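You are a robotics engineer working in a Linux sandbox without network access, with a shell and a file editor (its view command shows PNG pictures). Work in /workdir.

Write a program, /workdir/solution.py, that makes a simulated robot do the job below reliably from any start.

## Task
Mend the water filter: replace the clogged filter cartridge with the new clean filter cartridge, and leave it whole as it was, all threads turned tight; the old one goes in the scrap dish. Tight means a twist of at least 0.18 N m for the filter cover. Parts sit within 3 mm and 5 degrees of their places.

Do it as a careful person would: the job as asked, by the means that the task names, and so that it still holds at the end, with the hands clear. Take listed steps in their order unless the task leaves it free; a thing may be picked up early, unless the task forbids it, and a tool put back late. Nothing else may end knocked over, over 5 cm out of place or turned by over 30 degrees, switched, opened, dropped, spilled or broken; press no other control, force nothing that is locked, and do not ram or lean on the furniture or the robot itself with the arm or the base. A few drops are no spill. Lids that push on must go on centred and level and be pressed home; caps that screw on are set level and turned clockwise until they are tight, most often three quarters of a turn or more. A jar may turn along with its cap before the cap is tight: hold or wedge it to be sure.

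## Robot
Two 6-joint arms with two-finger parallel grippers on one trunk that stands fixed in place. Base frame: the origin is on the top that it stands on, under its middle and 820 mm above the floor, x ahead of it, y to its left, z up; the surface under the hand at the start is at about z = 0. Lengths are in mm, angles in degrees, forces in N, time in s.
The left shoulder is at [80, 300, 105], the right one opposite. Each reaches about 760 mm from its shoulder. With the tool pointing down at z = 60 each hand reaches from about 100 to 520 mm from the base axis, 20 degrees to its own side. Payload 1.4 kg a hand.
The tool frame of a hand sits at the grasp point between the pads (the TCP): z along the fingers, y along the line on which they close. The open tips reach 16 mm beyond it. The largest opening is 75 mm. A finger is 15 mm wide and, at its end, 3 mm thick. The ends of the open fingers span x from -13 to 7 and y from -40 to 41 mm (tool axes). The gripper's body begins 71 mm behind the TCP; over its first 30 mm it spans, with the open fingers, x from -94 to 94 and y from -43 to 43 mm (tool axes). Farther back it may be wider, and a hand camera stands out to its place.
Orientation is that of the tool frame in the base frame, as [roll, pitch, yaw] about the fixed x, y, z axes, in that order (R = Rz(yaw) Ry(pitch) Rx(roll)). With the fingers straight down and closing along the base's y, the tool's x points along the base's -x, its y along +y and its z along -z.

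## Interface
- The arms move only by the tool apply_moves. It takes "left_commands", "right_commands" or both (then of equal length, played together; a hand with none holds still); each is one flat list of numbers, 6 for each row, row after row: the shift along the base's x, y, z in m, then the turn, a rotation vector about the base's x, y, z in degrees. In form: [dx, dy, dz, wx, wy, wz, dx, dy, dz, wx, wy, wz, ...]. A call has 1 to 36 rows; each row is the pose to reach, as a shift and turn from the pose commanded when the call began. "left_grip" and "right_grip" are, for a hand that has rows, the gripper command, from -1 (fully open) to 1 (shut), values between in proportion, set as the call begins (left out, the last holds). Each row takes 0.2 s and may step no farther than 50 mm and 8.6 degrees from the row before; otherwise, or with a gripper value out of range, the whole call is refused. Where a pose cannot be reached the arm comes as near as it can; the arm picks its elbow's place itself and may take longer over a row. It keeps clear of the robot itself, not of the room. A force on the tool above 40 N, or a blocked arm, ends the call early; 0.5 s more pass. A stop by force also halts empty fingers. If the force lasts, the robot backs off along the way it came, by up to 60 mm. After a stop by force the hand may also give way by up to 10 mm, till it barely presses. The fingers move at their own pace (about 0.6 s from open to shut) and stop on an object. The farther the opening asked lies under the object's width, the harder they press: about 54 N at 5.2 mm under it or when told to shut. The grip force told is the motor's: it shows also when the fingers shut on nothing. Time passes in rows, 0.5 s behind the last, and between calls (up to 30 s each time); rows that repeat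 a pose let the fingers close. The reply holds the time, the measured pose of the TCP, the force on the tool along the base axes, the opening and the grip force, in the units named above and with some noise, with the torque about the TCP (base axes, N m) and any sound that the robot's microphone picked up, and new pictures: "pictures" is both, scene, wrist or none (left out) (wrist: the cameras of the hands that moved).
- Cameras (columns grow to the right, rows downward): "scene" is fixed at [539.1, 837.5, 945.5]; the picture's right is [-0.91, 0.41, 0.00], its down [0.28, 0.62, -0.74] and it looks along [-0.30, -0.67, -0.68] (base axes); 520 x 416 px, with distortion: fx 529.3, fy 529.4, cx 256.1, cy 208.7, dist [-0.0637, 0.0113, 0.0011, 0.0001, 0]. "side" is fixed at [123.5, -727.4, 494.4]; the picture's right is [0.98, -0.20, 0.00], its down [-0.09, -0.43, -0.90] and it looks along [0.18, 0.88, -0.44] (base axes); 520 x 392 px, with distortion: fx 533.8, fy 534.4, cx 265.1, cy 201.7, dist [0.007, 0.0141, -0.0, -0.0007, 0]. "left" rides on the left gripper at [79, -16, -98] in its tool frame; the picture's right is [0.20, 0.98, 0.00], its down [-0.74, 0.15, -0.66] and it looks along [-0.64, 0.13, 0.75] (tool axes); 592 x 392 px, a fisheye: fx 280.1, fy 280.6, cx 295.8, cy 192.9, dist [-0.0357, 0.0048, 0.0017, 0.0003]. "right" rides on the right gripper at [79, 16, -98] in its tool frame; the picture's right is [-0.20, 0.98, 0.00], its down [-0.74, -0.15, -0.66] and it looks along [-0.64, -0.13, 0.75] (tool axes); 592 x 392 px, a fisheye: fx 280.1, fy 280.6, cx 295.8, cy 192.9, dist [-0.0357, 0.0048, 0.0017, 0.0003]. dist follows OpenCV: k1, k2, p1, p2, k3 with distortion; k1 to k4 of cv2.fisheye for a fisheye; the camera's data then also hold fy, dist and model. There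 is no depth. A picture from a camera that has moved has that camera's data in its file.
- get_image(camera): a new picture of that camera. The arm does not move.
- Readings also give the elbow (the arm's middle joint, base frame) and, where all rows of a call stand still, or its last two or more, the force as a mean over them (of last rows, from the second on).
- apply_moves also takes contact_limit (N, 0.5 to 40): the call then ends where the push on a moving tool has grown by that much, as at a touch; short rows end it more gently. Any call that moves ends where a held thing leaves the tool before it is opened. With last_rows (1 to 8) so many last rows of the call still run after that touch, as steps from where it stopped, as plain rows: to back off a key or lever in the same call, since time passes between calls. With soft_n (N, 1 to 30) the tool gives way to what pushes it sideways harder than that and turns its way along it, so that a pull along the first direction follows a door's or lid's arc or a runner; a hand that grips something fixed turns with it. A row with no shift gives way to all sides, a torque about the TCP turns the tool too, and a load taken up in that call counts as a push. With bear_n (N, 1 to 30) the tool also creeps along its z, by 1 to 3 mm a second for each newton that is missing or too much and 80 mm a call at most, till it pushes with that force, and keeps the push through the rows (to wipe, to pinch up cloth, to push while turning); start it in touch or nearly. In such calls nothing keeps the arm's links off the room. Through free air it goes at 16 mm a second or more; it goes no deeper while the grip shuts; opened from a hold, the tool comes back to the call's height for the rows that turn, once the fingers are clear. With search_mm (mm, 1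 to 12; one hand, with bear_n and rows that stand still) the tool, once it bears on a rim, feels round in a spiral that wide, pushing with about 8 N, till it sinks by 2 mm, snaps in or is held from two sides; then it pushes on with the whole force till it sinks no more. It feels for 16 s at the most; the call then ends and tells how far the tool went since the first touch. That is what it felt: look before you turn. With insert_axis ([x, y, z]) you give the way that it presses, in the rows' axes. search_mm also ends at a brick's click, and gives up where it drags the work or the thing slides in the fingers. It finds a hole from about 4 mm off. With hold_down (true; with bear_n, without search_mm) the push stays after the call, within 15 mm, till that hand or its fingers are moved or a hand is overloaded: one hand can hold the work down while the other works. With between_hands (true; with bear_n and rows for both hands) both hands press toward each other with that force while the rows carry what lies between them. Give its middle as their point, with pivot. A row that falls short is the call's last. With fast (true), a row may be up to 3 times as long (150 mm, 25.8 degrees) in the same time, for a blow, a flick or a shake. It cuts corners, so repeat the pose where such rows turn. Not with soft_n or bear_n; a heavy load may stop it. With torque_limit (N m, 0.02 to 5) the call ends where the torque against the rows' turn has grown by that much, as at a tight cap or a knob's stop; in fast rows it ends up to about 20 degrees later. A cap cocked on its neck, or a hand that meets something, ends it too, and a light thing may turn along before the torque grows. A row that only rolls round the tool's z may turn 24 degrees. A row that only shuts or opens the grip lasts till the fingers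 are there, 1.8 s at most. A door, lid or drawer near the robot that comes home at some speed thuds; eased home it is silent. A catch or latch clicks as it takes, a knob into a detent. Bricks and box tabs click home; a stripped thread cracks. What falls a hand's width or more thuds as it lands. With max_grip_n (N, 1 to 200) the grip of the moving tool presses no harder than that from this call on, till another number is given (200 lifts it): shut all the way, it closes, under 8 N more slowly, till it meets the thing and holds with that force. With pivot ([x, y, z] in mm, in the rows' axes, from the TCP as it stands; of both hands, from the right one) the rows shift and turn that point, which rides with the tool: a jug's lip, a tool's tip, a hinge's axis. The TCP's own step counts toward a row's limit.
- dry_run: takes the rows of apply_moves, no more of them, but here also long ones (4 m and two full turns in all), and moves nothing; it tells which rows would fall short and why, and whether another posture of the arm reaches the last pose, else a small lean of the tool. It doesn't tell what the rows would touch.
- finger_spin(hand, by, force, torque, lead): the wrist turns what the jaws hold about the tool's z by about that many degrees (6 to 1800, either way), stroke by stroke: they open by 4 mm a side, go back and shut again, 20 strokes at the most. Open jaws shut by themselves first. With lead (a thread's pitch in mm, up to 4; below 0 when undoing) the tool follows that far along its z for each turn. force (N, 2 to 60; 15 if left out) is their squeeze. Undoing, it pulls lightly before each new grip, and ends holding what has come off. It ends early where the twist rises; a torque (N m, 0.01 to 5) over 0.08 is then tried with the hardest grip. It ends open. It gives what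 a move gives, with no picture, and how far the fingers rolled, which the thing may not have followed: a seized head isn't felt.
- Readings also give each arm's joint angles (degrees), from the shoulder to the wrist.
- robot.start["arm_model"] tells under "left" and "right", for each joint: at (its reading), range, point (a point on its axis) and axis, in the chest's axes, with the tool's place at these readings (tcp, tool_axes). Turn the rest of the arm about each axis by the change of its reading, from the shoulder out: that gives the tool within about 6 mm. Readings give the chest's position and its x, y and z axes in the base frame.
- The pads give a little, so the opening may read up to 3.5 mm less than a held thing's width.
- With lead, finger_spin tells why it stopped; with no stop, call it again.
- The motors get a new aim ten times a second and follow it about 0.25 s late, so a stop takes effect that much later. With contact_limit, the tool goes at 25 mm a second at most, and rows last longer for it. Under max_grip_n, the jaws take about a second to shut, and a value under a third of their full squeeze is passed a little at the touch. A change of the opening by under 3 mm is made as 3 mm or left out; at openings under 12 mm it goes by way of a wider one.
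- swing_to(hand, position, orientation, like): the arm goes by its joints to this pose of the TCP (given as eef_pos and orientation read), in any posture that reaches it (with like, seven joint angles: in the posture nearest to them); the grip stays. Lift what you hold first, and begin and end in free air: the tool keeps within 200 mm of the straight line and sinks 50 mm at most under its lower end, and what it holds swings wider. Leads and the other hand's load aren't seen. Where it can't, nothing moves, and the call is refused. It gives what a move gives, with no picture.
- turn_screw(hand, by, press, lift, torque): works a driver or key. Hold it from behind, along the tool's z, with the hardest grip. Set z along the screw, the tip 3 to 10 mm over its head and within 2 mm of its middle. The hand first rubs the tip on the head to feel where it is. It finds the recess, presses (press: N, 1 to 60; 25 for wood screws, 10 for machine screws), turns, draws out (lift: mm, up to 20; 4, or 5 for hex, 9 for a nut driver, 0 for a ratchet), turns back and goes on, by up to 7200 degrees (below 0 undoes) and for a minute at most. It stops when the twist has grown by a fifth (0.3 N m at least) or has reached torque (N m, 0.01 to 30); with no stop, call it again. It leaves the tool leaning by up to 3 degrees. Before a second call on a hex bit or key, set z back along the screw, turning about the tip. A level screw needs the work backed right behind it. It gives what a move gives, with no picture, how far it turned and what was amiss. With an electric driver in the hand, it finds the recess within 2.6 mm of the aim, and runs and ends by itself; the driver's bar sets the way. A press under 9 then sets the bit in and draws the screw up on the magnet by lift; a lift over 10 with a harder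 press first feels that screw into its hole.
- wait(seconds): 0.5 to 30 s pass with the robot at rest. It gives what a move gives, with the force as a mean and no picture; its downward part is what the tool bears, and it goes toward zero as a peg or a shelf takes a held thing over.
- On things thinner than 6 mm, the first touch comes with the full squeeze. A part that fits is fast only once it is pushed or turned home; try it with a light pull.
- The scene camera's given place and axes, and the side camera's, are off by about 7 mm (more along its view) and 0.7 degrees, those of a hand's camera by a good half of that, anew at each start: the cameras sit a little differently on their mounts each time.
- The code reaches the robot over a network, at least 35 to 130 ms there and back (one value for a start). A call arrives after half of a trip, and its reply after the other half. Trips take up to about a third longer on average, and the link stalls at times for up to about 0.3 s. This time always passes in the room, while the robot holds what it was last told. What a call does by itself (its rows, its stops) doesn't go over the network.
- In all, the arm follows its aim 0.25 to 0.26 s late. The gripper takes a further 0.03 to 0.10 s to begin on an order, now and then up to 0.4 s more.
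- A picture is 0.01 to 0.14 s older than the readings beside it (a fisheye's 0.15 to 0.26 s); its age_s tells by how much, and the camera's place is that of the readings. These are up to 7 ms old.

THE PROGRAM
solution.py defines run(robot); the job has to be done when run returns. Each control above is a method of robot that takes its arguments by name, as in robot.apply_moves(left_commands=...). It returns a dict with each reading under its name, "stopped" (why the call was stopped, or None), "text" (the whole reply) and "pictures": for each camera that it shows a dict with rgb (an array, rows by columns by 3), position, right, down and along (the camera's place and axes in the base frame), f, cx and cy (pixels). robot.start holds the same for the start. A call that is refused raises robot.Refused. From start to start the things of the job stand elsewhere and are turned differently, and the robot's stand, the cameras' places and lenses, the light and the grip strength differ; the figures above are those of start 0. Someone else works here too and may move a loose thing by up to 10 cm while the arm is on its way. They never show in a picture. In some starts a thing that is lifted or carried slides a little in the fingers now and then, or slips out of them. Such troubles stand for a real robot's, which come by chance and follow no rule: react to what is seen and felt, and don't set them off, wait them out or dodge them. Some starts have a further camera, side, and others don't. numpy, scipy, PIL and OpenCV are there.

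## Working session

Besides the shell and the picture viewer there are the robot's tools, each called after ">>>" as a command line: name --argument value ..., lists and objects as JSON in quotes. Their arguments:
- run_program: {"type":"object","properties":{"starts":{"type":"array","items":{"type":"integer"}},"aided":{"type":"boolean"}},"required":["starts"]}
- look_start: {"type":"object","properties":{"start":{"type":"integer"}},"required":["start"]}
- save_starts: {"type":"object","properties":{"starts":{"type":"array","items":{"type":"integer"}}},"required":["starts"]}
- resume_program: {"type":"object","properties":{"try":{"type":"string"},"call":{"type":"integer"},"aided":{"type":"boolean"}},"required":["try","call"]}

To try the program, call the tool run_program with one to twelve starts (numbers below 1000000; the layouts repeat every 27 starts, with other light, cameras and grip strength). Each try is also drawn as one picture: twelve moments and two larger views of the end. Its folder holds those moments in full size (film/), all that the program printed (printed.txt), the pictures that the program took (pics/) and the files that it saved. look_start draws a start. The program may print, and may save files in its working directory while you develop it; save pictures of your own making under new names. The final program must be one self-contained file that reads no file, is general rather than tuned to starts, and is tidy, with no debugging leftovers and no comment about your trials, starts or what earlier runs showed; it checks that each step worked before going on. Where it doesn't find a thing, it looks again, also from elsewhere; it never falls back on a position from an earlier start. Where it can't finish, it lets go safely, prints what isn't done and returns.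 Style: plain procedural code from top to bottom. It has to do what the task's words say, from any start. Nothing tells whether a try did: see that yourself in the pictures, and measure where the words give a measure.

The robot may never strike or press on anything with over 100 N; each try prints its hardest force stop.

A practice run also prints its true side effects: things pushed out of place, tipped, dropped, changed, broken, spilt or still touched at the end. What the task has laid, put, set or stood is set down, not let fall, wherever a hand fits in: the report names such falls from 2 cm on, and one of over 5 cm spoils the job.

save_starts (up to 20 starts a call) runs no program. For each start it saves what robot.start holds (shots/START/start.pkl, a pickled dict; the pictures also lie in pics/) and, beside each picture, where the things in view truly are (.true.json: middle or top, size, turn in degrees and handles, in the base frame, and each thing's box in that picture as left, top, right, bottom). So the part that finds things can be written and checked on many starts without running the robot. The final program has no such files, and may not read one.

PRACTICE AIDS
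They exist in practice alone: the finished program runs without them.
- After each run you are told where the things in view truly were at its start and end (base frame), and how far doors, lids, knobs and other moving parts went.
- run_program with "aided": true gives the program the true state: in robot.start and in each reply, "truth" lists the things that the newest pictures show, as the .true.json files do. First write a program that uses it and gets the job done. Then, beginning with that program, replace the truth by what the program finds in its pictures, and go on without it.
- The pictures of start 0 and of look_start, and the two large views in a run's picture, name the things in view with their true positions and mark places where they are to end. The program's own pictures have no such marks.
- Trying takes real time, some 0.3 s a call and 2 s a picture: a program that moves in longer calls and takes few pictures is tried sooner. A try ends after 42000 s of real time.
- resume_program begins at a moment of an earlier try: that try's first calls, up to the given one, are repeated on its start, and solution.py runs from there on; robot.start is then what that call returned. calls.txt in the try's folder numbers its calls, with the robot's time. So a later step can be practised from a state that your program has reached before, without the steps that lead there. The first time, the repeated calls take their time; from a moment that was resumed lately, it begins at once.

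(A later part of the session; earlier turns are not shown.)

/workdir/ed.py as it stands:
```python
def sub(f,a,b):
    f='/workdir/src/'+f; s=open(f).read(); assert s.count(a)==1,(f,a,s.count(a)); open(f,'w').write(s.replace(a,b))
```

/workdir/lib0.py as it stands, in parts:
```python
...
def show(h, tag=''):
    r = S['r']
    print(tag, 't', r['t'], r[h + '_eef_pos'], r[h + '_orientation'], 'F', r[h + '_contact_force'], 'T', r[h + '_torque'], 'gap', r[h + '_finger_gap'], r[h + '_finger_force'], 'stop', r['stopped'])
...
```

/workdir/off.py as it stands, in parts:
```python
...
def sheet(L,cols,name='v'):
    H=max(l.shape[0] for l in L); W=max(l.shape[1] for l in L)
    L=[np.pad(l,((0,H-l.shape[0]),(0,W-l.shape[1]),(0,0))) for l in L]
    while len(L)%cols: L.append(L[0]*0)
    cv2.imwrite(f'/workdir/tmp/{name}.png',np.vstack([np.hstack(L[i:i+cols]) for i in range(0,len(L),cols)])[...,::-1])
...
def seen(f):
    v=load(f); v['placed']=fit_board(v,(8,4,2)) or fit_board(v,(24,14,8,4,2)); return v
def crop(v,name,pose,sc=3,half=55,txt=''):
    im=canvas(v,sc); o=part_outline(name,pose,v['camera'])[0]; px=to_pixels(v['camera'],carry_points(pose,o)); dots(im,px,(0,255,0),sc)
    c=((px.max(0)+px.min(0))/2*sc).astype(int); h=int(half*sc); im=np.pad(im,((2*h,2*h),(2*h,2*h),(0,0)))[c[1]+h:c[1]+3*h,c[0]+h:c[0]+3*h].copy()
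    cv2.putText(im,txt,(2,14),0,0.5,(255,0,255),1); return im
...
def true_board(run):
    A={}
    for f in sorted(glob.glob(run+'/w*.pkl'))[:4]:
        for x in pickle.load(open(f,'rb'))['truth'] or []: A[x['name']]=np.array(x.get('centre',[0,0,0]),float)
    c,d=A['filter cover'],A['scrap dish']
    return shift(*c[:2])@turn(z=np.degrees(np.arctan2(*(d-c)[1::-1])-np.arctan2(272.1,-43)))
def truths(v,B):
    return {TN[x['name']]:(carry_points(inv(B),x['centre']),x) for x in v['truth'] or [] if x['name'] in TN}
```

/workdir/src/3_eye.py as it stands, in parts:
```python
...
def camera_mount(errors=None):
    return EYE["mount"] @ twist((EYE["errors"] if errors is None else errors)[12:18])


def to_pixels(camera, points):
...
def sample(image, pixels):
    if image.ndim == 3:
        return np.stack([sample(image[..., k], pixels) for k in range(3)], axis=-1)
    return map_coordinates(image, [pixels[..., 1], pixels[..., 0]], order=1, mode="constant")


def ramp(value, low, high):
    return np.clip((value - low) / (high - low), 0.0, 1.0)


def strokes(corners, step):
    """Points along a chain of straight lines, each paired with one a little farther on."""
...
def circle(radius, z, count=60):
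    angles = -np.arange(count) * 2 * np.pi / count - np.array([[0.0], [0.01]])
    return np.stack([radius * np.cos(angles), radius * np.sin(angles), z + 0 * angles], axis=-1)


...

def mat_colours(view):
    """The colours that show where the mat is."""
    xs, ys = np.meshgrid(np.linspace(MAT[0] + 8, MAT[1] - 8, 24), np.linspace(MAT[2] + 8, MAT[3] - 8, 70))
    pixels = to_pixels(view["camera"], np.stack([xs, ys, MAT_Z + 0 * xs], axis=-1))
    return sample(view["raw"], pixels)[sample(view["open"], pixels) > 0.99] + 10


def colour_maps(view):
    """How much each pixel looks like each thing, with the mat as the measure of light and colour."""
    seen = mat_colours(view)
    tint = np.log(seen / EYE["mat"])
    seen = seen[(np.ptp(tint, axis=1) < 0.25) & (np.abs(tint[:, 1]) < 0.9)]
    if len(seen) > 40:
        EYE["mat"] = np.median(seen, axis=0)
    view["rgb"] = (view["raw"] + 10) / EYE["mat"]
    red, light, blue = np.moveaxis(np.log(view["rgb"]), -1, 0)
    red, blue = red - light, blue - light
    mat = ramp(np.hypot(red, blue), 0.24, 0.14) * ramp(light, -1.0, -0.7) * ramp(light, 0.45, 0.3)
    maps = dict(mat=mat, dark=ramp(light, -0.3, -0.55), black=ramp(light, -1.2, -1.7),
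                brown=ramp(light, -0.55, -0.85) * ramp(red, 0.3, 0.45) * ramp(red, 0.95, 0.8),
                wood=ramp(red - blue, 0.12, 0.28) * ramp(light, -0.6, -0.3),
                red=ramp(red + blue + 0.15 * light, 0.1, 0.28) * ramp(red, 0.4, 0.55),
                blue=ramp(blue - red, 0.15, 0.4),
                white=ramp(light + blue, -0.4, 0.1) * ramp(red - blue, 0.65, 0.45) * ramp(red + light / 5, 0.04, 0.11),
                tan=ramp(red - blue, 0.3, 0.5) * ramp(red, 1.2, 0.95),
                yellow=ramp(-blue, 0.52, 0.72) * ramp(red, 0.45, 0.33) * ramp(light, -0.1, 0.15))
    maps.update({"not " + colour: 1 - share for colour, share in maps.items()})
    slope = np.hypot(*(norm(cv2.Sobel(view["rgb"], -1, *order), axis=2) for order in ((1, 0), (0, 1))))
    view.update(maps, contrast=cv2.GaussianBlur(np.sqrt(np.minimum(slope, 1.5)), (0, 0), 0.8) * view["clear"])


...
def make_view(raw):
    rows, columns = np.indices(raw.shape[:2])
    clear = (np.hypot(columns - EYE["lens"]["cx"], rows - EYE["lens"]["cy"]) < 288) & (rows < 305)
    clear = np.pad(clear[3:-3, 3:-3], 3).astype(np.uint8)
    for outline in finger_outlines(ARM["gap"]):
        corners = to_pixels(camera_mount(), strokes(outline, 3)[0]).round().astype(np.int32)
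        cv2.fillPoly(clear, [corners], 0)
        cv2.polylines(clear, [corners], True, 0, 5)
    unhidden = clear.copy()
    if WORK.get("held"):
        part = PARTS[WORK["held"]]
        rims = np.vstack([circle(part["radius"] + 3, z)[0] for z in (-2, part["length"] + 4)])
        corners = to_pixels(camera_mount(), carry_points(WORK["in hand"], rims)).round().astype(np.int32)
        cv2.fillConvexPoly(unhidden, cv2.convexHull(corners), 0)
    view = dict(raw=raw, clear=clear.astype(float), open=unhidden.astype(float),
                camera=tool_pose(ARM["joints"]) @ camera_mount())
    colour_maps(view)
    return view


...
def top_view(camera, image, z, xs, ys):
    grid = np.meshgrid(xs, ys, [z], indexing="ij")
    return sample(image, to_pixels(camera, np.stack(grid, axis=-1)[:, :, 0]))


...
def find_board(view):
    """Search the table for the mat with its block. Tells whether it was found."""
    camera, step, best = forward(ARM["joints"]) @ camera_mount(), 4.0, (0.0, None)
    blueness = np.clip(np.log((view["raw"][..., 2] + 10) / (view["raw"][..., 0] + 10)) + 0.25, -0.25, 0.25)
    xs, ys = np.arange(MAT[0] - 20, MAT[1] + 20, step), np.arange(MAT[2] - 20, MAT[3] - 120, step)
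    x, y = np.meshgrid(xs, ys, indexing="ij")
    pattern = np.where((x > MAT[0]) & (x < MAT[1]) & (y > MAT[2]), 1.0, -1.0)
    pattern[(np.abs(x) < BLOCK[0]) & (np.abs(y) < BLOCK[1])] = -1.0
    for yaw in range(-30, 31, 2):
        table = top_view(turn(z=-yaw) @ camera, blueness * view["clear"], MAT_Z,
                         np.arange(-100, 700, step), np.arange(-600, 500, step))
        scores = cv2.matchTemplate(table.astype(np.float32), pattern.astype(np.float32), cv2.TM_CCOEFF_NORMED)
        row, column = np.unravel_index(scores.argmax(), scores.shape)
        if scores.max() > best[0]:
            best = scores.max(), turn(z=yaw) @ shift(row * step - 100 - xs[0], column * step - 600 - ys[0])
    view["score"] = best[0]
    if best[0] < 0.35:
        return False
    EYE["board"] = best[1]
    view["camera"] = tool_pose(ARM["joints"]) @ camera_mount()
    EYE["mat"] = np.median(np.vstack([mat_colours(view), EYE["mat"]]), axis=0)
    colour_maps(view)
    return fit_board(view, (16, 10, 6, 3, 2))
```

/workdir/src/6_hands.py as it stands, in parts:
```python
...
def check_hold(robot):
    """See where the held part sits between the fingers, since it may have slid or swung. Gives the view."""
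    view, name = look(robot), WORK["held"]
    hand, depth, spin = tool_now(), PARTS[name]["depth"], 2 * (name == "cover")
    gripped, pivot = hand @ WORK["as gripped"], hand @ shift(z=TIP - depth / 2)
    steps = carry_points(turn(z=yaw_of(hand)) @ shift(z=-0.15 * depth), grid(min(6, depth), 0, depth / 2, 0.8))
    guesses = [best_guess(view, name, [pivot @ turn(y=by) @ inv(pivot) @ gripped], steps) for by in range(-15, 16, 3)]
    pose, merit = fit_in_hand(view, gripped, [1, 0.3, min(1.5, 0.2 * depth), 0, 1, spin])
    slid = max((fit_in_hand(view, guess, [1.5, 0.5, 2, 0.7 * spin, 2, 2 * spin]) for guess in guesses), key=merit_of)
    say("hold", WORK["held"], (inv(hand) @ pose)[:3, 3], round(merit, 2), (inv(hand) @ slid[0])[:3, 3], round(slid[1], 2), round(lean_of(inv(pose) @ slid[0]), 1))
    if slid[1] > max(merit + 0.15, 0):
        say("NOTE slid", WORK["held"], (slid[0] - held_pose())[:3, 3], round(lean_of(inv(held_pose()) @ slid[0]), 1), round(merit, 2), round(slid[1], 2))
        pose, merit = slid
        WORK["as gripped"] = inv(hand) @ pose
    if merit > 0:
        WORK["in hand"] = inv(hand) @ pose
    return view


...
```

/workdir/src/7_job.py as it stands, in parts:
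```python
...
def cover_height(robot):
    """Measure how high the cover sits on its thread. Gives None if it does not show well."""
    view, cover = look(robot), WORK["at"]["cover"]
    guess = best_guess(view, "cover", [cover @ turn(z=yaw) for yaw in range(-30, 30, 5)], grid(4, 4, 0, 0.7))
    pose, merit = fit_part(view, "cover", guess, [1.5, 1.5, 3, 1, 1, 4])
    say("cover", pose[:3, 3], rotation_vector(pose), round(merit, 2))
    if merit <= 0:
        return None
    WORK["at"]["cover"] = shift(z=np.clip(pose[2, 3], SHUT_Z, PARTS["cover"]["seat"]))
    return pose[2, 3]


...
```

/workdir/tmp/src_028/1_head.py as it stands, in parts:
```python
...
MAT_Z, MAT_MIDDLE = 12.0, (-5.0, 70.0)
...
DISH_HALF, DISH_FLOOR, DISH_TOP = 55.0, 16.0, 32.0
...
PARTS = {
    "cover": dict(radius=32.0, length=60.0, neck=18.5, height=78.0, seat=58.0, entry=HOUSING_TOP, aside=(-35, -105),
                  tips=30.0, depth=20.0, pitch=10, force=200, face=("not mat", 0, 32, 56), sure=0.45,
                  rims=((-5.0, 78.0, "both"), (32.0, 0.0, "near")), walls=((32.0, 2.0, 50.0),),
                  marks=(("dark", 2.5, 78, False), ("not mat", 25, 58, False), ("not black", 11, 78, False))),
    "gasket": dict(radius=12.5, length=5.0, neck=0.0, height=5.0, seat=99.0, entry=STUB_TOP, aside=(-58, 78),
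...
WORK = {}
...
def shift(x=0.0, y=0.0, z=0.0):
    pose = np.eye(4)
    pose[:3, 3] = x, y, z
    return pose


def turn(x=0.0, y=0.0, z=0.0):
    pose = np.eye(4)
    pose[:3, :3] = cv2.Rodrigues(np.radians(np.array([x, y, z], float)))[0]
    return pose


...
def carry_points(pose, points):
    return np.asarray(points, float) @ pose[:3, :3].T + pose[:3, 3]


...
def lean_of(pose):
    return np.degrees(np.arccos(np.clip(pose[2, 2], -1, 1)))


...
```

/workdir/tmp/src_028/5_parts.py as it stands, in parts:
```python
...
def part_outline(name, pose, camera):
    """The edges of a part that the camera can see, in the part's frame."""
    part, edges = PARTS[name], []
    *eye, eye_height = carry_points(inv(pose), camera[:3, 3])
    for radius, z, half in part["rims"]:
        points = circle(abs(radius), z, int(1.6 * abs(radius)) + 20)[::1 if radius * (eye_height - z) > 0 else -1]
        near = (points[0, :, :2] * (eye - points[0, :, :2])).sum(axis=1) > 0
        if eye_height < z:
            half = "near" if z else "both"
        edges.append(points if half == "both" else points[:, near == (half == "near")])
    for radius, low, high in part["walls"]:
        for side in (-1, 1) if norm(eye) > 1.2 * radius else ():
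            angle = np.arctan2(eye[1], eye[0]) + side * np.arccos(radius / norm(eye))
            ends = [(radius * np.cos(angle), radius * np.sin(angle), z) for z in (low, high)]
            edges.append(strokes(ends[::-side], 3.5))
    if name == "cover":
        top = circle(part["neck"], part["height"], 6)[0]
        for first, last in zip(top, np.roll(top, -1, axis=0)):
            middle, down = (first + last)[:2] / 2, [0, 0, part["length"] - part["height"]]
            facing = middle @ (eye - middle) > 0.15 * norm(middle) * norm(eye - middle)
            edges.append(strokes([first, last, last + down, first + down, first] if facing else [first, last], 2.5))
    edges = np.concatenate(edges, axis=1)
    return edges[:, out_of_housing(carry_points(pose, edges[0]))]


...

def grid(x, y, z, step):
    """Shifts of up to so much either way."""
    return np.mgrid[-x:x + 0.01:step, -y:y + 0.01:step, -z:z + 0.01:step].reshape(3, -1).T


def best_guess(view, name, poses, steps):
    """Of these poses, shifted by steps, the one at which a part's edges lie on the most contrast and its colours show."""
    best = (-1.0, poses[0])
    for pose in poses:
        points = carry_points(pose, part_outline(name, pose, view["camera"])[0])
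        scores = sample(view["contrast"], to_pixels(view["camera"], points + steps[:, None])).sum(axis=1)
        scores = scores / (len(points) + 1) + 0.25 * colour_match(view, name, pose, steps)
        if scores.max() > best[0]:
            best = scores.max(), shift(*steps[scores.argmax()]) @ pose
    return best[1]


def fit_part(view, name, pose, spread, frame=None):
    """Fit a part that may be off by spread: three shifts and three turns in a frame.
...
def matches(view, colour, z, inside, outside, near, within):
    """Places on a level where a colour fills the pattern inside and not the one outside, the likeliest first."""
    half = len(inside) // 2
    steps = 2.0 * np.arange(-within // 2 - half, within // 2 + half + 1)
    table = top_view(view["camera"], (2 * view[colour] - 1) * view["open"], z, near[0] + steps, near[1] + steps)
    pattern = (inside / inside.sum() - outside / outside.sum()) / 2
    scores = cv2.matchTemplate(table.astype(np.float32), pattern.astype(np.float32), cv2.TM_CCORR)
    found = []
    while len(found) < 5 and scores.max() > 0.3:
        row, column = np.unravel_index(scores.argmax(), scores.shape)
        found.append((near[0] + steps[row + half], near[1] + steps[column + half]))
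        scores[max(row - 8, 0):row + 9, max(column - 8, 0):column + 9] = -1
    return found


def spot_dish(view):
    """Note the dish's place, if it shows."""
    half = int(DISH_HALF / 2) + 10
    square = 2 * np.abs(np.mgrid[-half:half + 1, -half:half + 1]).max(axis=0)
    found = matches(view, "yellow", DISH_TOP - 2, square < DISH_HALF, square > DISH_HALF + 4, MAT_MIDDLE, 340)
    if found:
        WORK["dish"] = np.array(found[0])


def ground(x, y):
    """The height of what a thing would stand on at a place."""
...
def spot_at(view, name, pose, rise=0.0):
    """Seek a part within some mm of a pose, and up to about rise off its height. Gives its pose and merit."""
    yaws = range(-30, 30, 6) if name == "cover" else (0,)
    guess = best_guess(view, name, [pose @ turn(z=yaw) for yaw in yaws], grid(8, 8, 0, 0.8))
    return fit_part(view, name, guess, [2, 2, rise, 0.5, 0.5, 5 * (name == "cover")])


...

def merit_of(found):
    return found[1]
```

View /workdir/tmp/v.png

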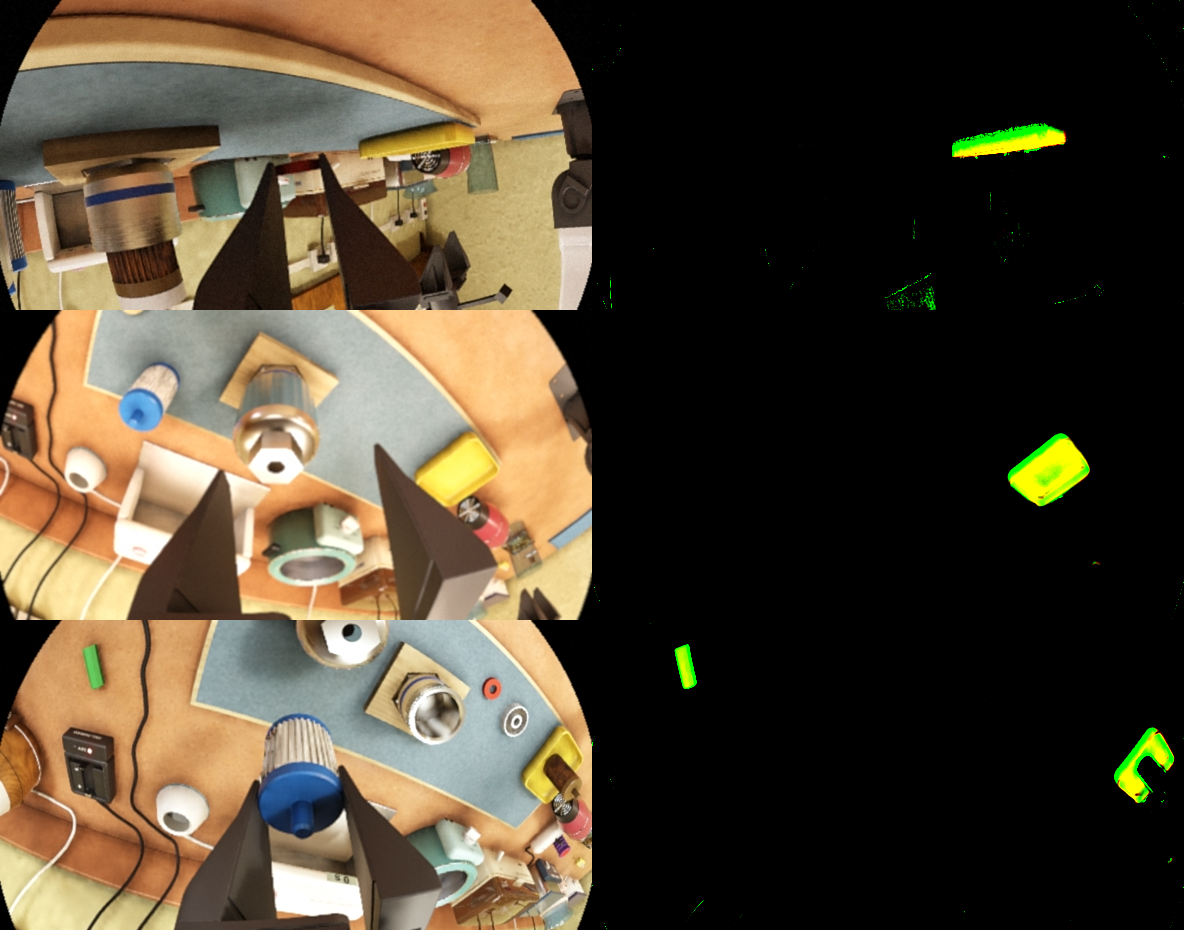

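```bash
cd /workdir && python3 - <<'EOF'
from ed import sub
# ---- colours, dish
sub('3_eye.py','yellow=ramp(-blue, 0.52, 0.72) * ramp(red, 0.45, 0.33) * ramp(light, -0.1, 0.15))','yellow=ramp(-blue - red, 0.35, 0.55) * ramp(red, -0.15, -0.05))')
sub('5_parts.py','''    table = top_view(view["camera"], (2 * view[colour] - 1) * view["open"], z, near[0] + steps, near[1] + steps)
    pattern = (inside / inside.sum() - outside / outside.sum()) / 2
    scores = cv2.matchTemplate(table.astype(np.float32), pattern.astype(np.float32), cv2.TM_CCORR)
    found = []
''','''    table = top_view(view["camera"], (2 * view[colour] - 1) * view["open"], z, near[0] + steps, near[1] + steps)
    filled, around, shown = (cv2.matchTemplate(np.float32(image), np.float32(pattern / pattern.sum()), cv2.TM_CCORR)
                             for image, pattern in ((table, inside), (table, outside), (table > 0.1, inside)))
    scores, found = (filled - around) / 2 * (shown > 0.15), []
''')
sub('5_parts.py','''    found = matches(view, "yellow", DISH_TOP - 2, square < DISH_HALF, square > DISH_HALF + 4, MAT_MIDDLE, 340)
    if found:''','''    found = matches(view, "yellow", DISH_TOP - 8, square < DISH_HALF, square > DISH_HALF + 4, MAT_MIDDLE, 340)
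    if found and view["camera"][2, 3] > 100:''')
sub('5_parts.py','"""Note the dish\'s place, if it shows."""','"""Note the dish\'s place, if it shows from well above."""')
# ---- outlines from any side
sub('5_parts.py','''        if eye_height < z:
            half = "near" if z else "both"
''','''        if eye_height < z and radius < 0:
            continue
        if eye_height < z:
            half = "near" if z else "both"
''')
sub('5_parts.py','''            edges.append(strokes([first, last, last + down, first + down, first] if facing else [first, last], 2.5))
    edges = np.concatenate(edges, axis=1)
''','''            if facing or eye_height > part["height"]:
                edges.append(strokes([first, last, last + down, first + down, first][:5 if facing else 2], 2.5))
    edges = np.concatenate(edges, axis=1)
    if eye_height < part["length"]:
        above = np.maximum(edges[0, :, 2:] - part["length"], 0)
        passing = edges[0, :, :2] + (eye - edges[0, :, :2]) * above / (above + part["length"] - eye_height)
        edges = edges[:, norm(passing, axis=1) > part["radius"] - 2]
''')
sub('1_head.py','''("not mat", 25, 58, False), ("not black", 11, 78, False))),''','''("not mat", 25, 58, False), ("not black", 11, 78, False),
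                         ("not brown", 32, 25, True))),''')
sub('5_parts.py','''def best_guess(view, name, poses, steps):
    """Of these poses, shifted by steps, the one at which a part's edges lie on the most contrast and its colours show."""
    best = (-1.0, poses[0])
''','''def guesses_for(view, name, poses, steps):
    """These poses, each shifted by the step that best suits a part's edges and colours, the likeliest first."""
    found = []
''')
sub('5_parts.py','''        if scores.max() > best[0]:
            best = scores.max(), shift(*steps[scores.argmax()]) @ pose
    return best[1]
''','''        found.append((shift(*steps[scores.argmax()]) @ pose, scores.max()))
    return [pose for pose, _ in sorted(found, key=merit_of, reverse=True)]
''')
sub('5_parts.py','best_guess(view, name, [pose @ turn(z=yaw) for yaw in yaws], grid(8, 8, 0, 0.8))','guesses_for(view, name, [pose @ turn(z=yaw) for yaw in yaws], grid(8, 8, 0, 0.8))[0]')
sub('6_hands.py','[best_guess(view, name, [pivot @ turn(y=by) @ inv(pivot) @ gripped], steps) for by in range(-15, 16, 3)]','guesses_for(view, name, [pivot @ turn(y=by) @ inv(pivot) @ gripped for by in range(-15, 16, 3)], steps)')
sub('7_job.py','best_guess(view, "cover", [cover @ turn(z=yaw) for yaw in range(-30, 30, 5)], grid(4, 4, 0, 0.7))','guesses_for(view, "cover", [cover @ turn(z=yaw) for yaw in range(-30, 30, 5)], grid(4, 4, 0, 0.7))[0]')
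sub('5_parts.py','''

def merit_of(found):
    return found[1]
''','''

def middle_of(name, pose):
    return pose @ shift(z=PARTS[name]["length"] / 2)


def spot_loose(view, name, poses, steps):
    """Seek a part near any of these poses, free to lean and to rest at any height. Gives its pose and merit."""
    spread, best = [4, 4, 4, 8, 8, 8 * (name == "cover")], (None, 0.0)
    for pose in guesses_for(view, name, poses, steps)[:8]:
        pose, _ = fit_part(view, name, pose, spread, middle_of(name, pose))
        best = max(best, fit_part(view, name, pose, spread, middle_of(name, pose)), key=merit_of)
    return best


def spot_around(view, name, pose):
    """Seek a part that may be some mm and some degrees off a pose in any direction."""
    middle = middle_of(name, pose)
    poses = [middle @ turn(*by) @ inv(middle) @ pose for by in grid(10, 10, 20 * (name == "cover"), 10)]
    return spot_loose(view, name, poses, grid(8, 8, 8, 2))


def spot_fallen(view, name, point, level):
    """Seek a part whose middle shows near a point, and that leans or lies on a level in any way."""
    part, eye, poses = PARTS[name], view["camera"][:3, 3], []
    for lean in (0, 15, 90) if part["neck"] else (0, 20, 40, 60):
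        z = level + part["radius"] * np.sin(np.radians(lean)) + part["length"] / 2 * np.cos(np.radians(lean))
        middle = shift(*eye + (point - eye) * (eye[2] - z) / (eye[2] - point[2]))
        for heading in np.linspace(0, 360, max(1, int(0.4 * lean)), endpoint=False):
            for spin in range(0, 60, 15) if name == "cover" else (0,):
                poses.append(middle @ turn(z=heading) @ turn(y=lean) @ turn(z=spin) @ shift(z=-part["length"] / 2))
    return spot_loose(view, name, poses, grid(12, 12, 0, 1.5))


def mark_changes(view, before, name):
    """Map where a view differs from one taken before from the same place, but for what the other parts explain."""
    target = carry_points(view["camera"], (0, 0, 250))
    drift = to_pixels(view["camera"], target) - to_pixels(before["camera"], target)
    earlier = cv2.warpAffine(before["rgb"], np.c_[np.eye(2), drift], view["clear"].shape[::-1], borderValue=(1, 1, 1))
    ratio = cv2.GaussianBlur(np.log(view["rgb"] / earlier), (0, 0), 1.0)
    changed = ramp(norm(ratio - np.median(ratio[view["clear"] > 0], axis=0), axis=2), 0.12, 0.3)
    changed = cv2.morphologyEx(changed, cv2.MORPH_OPEN, np.ones((4, 4)))
    for other, pose in [*before["at"].items(), *(each for each in WORK["at"].items() if each[0] != name)]:
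        cv2.fillConvexPoly(changed, silhouette(view["camera"], other, pose), 0.5)
    view["changed"] = changed


def spot_by_change(view, before, name):
    """Seek a part wherever something has come into view. Gives its pose and merit."""
    mark_changes(view, before, name)
    size, best = PARTS[name]["radius"], (None, 0.0)
    half, z = int(size) + 3, MAT_Z + min(size, PARTS[name]["length"])
    radius = 2 * np.hypot(*np.mgrid[-half:half + 1, -half:half + 1])
    for x, y in matches(view, "changed", z, radius < 1.2 * size, radius > 1.7 * size, view["camera"][:2, 3], 300):
        best = max(best, spot_fallen(view, name, np.array([x, y, z]), min(ground(x, y), MAT_Z)), key=merit_of)
    return best
''')
sub('5_parts.py','''def grid(x, y, z, step):''','''def merit_of(found):
    return found[1]


def grid(x, y, z, step):''')
sub('3_eye.py','''        part = PARTS[WORK["held"]]
        rims = np.vstack([circle(part["radius"] + 3, z)[0] for z in (-2, part["length"] + 4)])
        corners = to_pixels(camera_mount(), carry_points(WORK["in hand"], rims)).round().astype(np.int32)
        cv2.fillConvexPoly(unhidden, cv2.convexHull(corners), 0)
''','''        cv2.fillConvexPoly(unhidden, silhouette(camera_mount(), WORK["held"], WORK["in hand"]), 0)
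''')
sub('3_eye.py','''def mat_colours(view):''','''def silhouette(camera, name, pose):
    """The corners of a patch of the picture that covers a part."""
    part = PARTS[name]
    rims = ((part["radius"], -2), (part["radius"], part["length"] + 4), (part["neck"], part["height"]))
    points = carry_points(pose, np.vstack([circle(radius + 3, z)[0] for radius, z in rims]))
    return cv2.convexHull(to_pixels(camera, points).round().astype(np.int32))


def mat_colours(view):''')
EOF
cat > t26.py <<'EOF'
from off import *
from multiprocessing import Pool
def one(a):
    r,n=a; run=f'runs/{r}'; B=true_board(run); L=[]
    for f in sorted(glob.glob(run+'/w*.pkl'))[-7:]:
        v=seen(f); T=truths(v,B)
        if n not in T: continue
        t=T[n][0]
        if sample(v['open'],to_pixels(v['camera'],t+grid(15,15,0,15))).mean()<.8 or len(L)>2: continue
        t0=time.time(); p,m=spot_fallen(v,n,t+np.random.uniform(-5,5,3)*[1,1,0],min(ground(*t[:2]),MAT_Z) if t[2]<70 else 52)
        print(f[5:],n,t,T[n][1]['tilt'],round(norm(t-v['camera'][:3,3])),'->',None if p is None else (carry_points(p,(0,0,PARTS[n]['height']/2))-t,round(lean_of(p))),round(m,2),round(time.time()-t0,1))
        L.append(crop(v,n,shift(*t) if p is None else p,2,55,f[9:]))
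    return L
sheet(sum(Pool(2).map(one,[('029_start32','cover'),('029_start33','strainer'),('029_start34','old cartridge'),('029_start35','old cartridge'),('029_start37','cover'),('029_start38','gasket'),('029_start39','cover'),('022_start5','strainer')]),[]),6)
EOF
python3 t26.py | sort
```

```text
022_start5/w038.pkl strainer [35.87 56.68 23.  ] 19 146 -> None 0.0 0.3
022_start5/w039.pkl strainer [35.87 56.68 23.  ] 19 245 -> (array([-0.18,  0.46,  0.43]), 19) 0.26 0.3
022_start5/w041.pkl strainer [35.87 56.68 23.  ] 19 244 -> (array([-0.15,  0.54,  0.46]), 19) 0.26 0.3
029_start32/w017.pkl cover [-5.08 -0.49 89.  ] 9 256 -> (array([-0.59, -1.05,  3.6 ]), 10) 0.42 1.0
029_start32/w018.pkl cover [-5.08 -0.49 89.  ] 9 215 -> None 0.0 1.0
029_start32/w019.pkl cover [-5.08 -0.49 89.  ] 9 233 -> (array([-0.14, -3.14,  3.27]), 11) 0.24 0.9
029_start33/w035.pkl strainer [-21.81  56.69  23.  ] 19 216 -> (array([ 0.01,  1.04, -0.39]), 19) 0.25 0.3
029_start33/w036.pkl strainer [-21.81  56.69  23.  ] 19 236 -> (array([-0.09,  1.04, -0.06]), 19) 0.27 0.3
029_start33/w037.pkl strainer [-21.81  56.69  23.  ] 19 308 -> (array([-0.57,  0.07,  1.23]), 18) 0.26 0.3
029_start34/w034.pkl old cartridge [136.93   7.52  21.  ] 90 315 -> (array([ 2.84, -0.24, -1.28]), 89) 0.13 0.3
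029_start34/w035.pkl old cartridge [136.93   7.52  21.  ] 90 327 -> (array([ 4.59,  0.  , -5.1 ]), 89) 0.1 0.3
029_start34/w036.pkl old cartridge [136.93   7.52  21.  ] 90 362 -> (array([ 2.03,  0.61, -2.87]), 90) 0.28 0.3
029_start35/w037.pkl old cartridge [-54.36 119.86  42.  ] 90 327 -> (array([ 0.19, -4.71, 15.68]), 15) 0.05 0.3
029_start35/w038.pkl old cartridge [-54.36 119.86  42.  ] 90 212 -> (array([ 4.41,  8.5 , 10.71]), 14) 0.03 0.4
029_start35/w040.pkl old cartridge [-54.36 119.86  42.  ] 90 252 -> (array([ 7.85,  1.34, 12.59]), 11) 0.08 0.4
029_start37/w085.pkl cover [-175.6    35.92   32.  ] 90 266 -> (array([-1.45, -0.13, -0.08]), 89) 0.45 0.9
029_start38/w059.pkl gasket [-42.41  45.5   22.  ] 141 249 -> (array([ 0.6 ,  1.69, -5.47]), 38) 0.43 0.2
029_start38/w060.pkl gasket [-42.41  45.5   22.  ] 141 253 -> (array([ 0.52,  1.59, -4.89]), 39) 0.41 0.2
029_start38/w061.pkl gasket [-42.41  45.5   22.  ] 141 295 -> (array([ 1.5 ,  4.42, -6.8 ]), 37) 0.45 0.2
029_start39/w069.pkl cover [-20.33 -78.05  51.  ] 0 210 -> (array([ 0.98,  2.27, 11.8 ]), 9) 0.1 0.8
029_start39/w070.pkl cover [-20.33 -78.05  51.  ] 0 211 -> (array([-0.22, -0.32,  3.9 ]), 1) 0.31 0.9
029_start39/w071.pkl cover [-20.33 -78.05  51.  ] 0 225 -> None 0.0 0.9
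```

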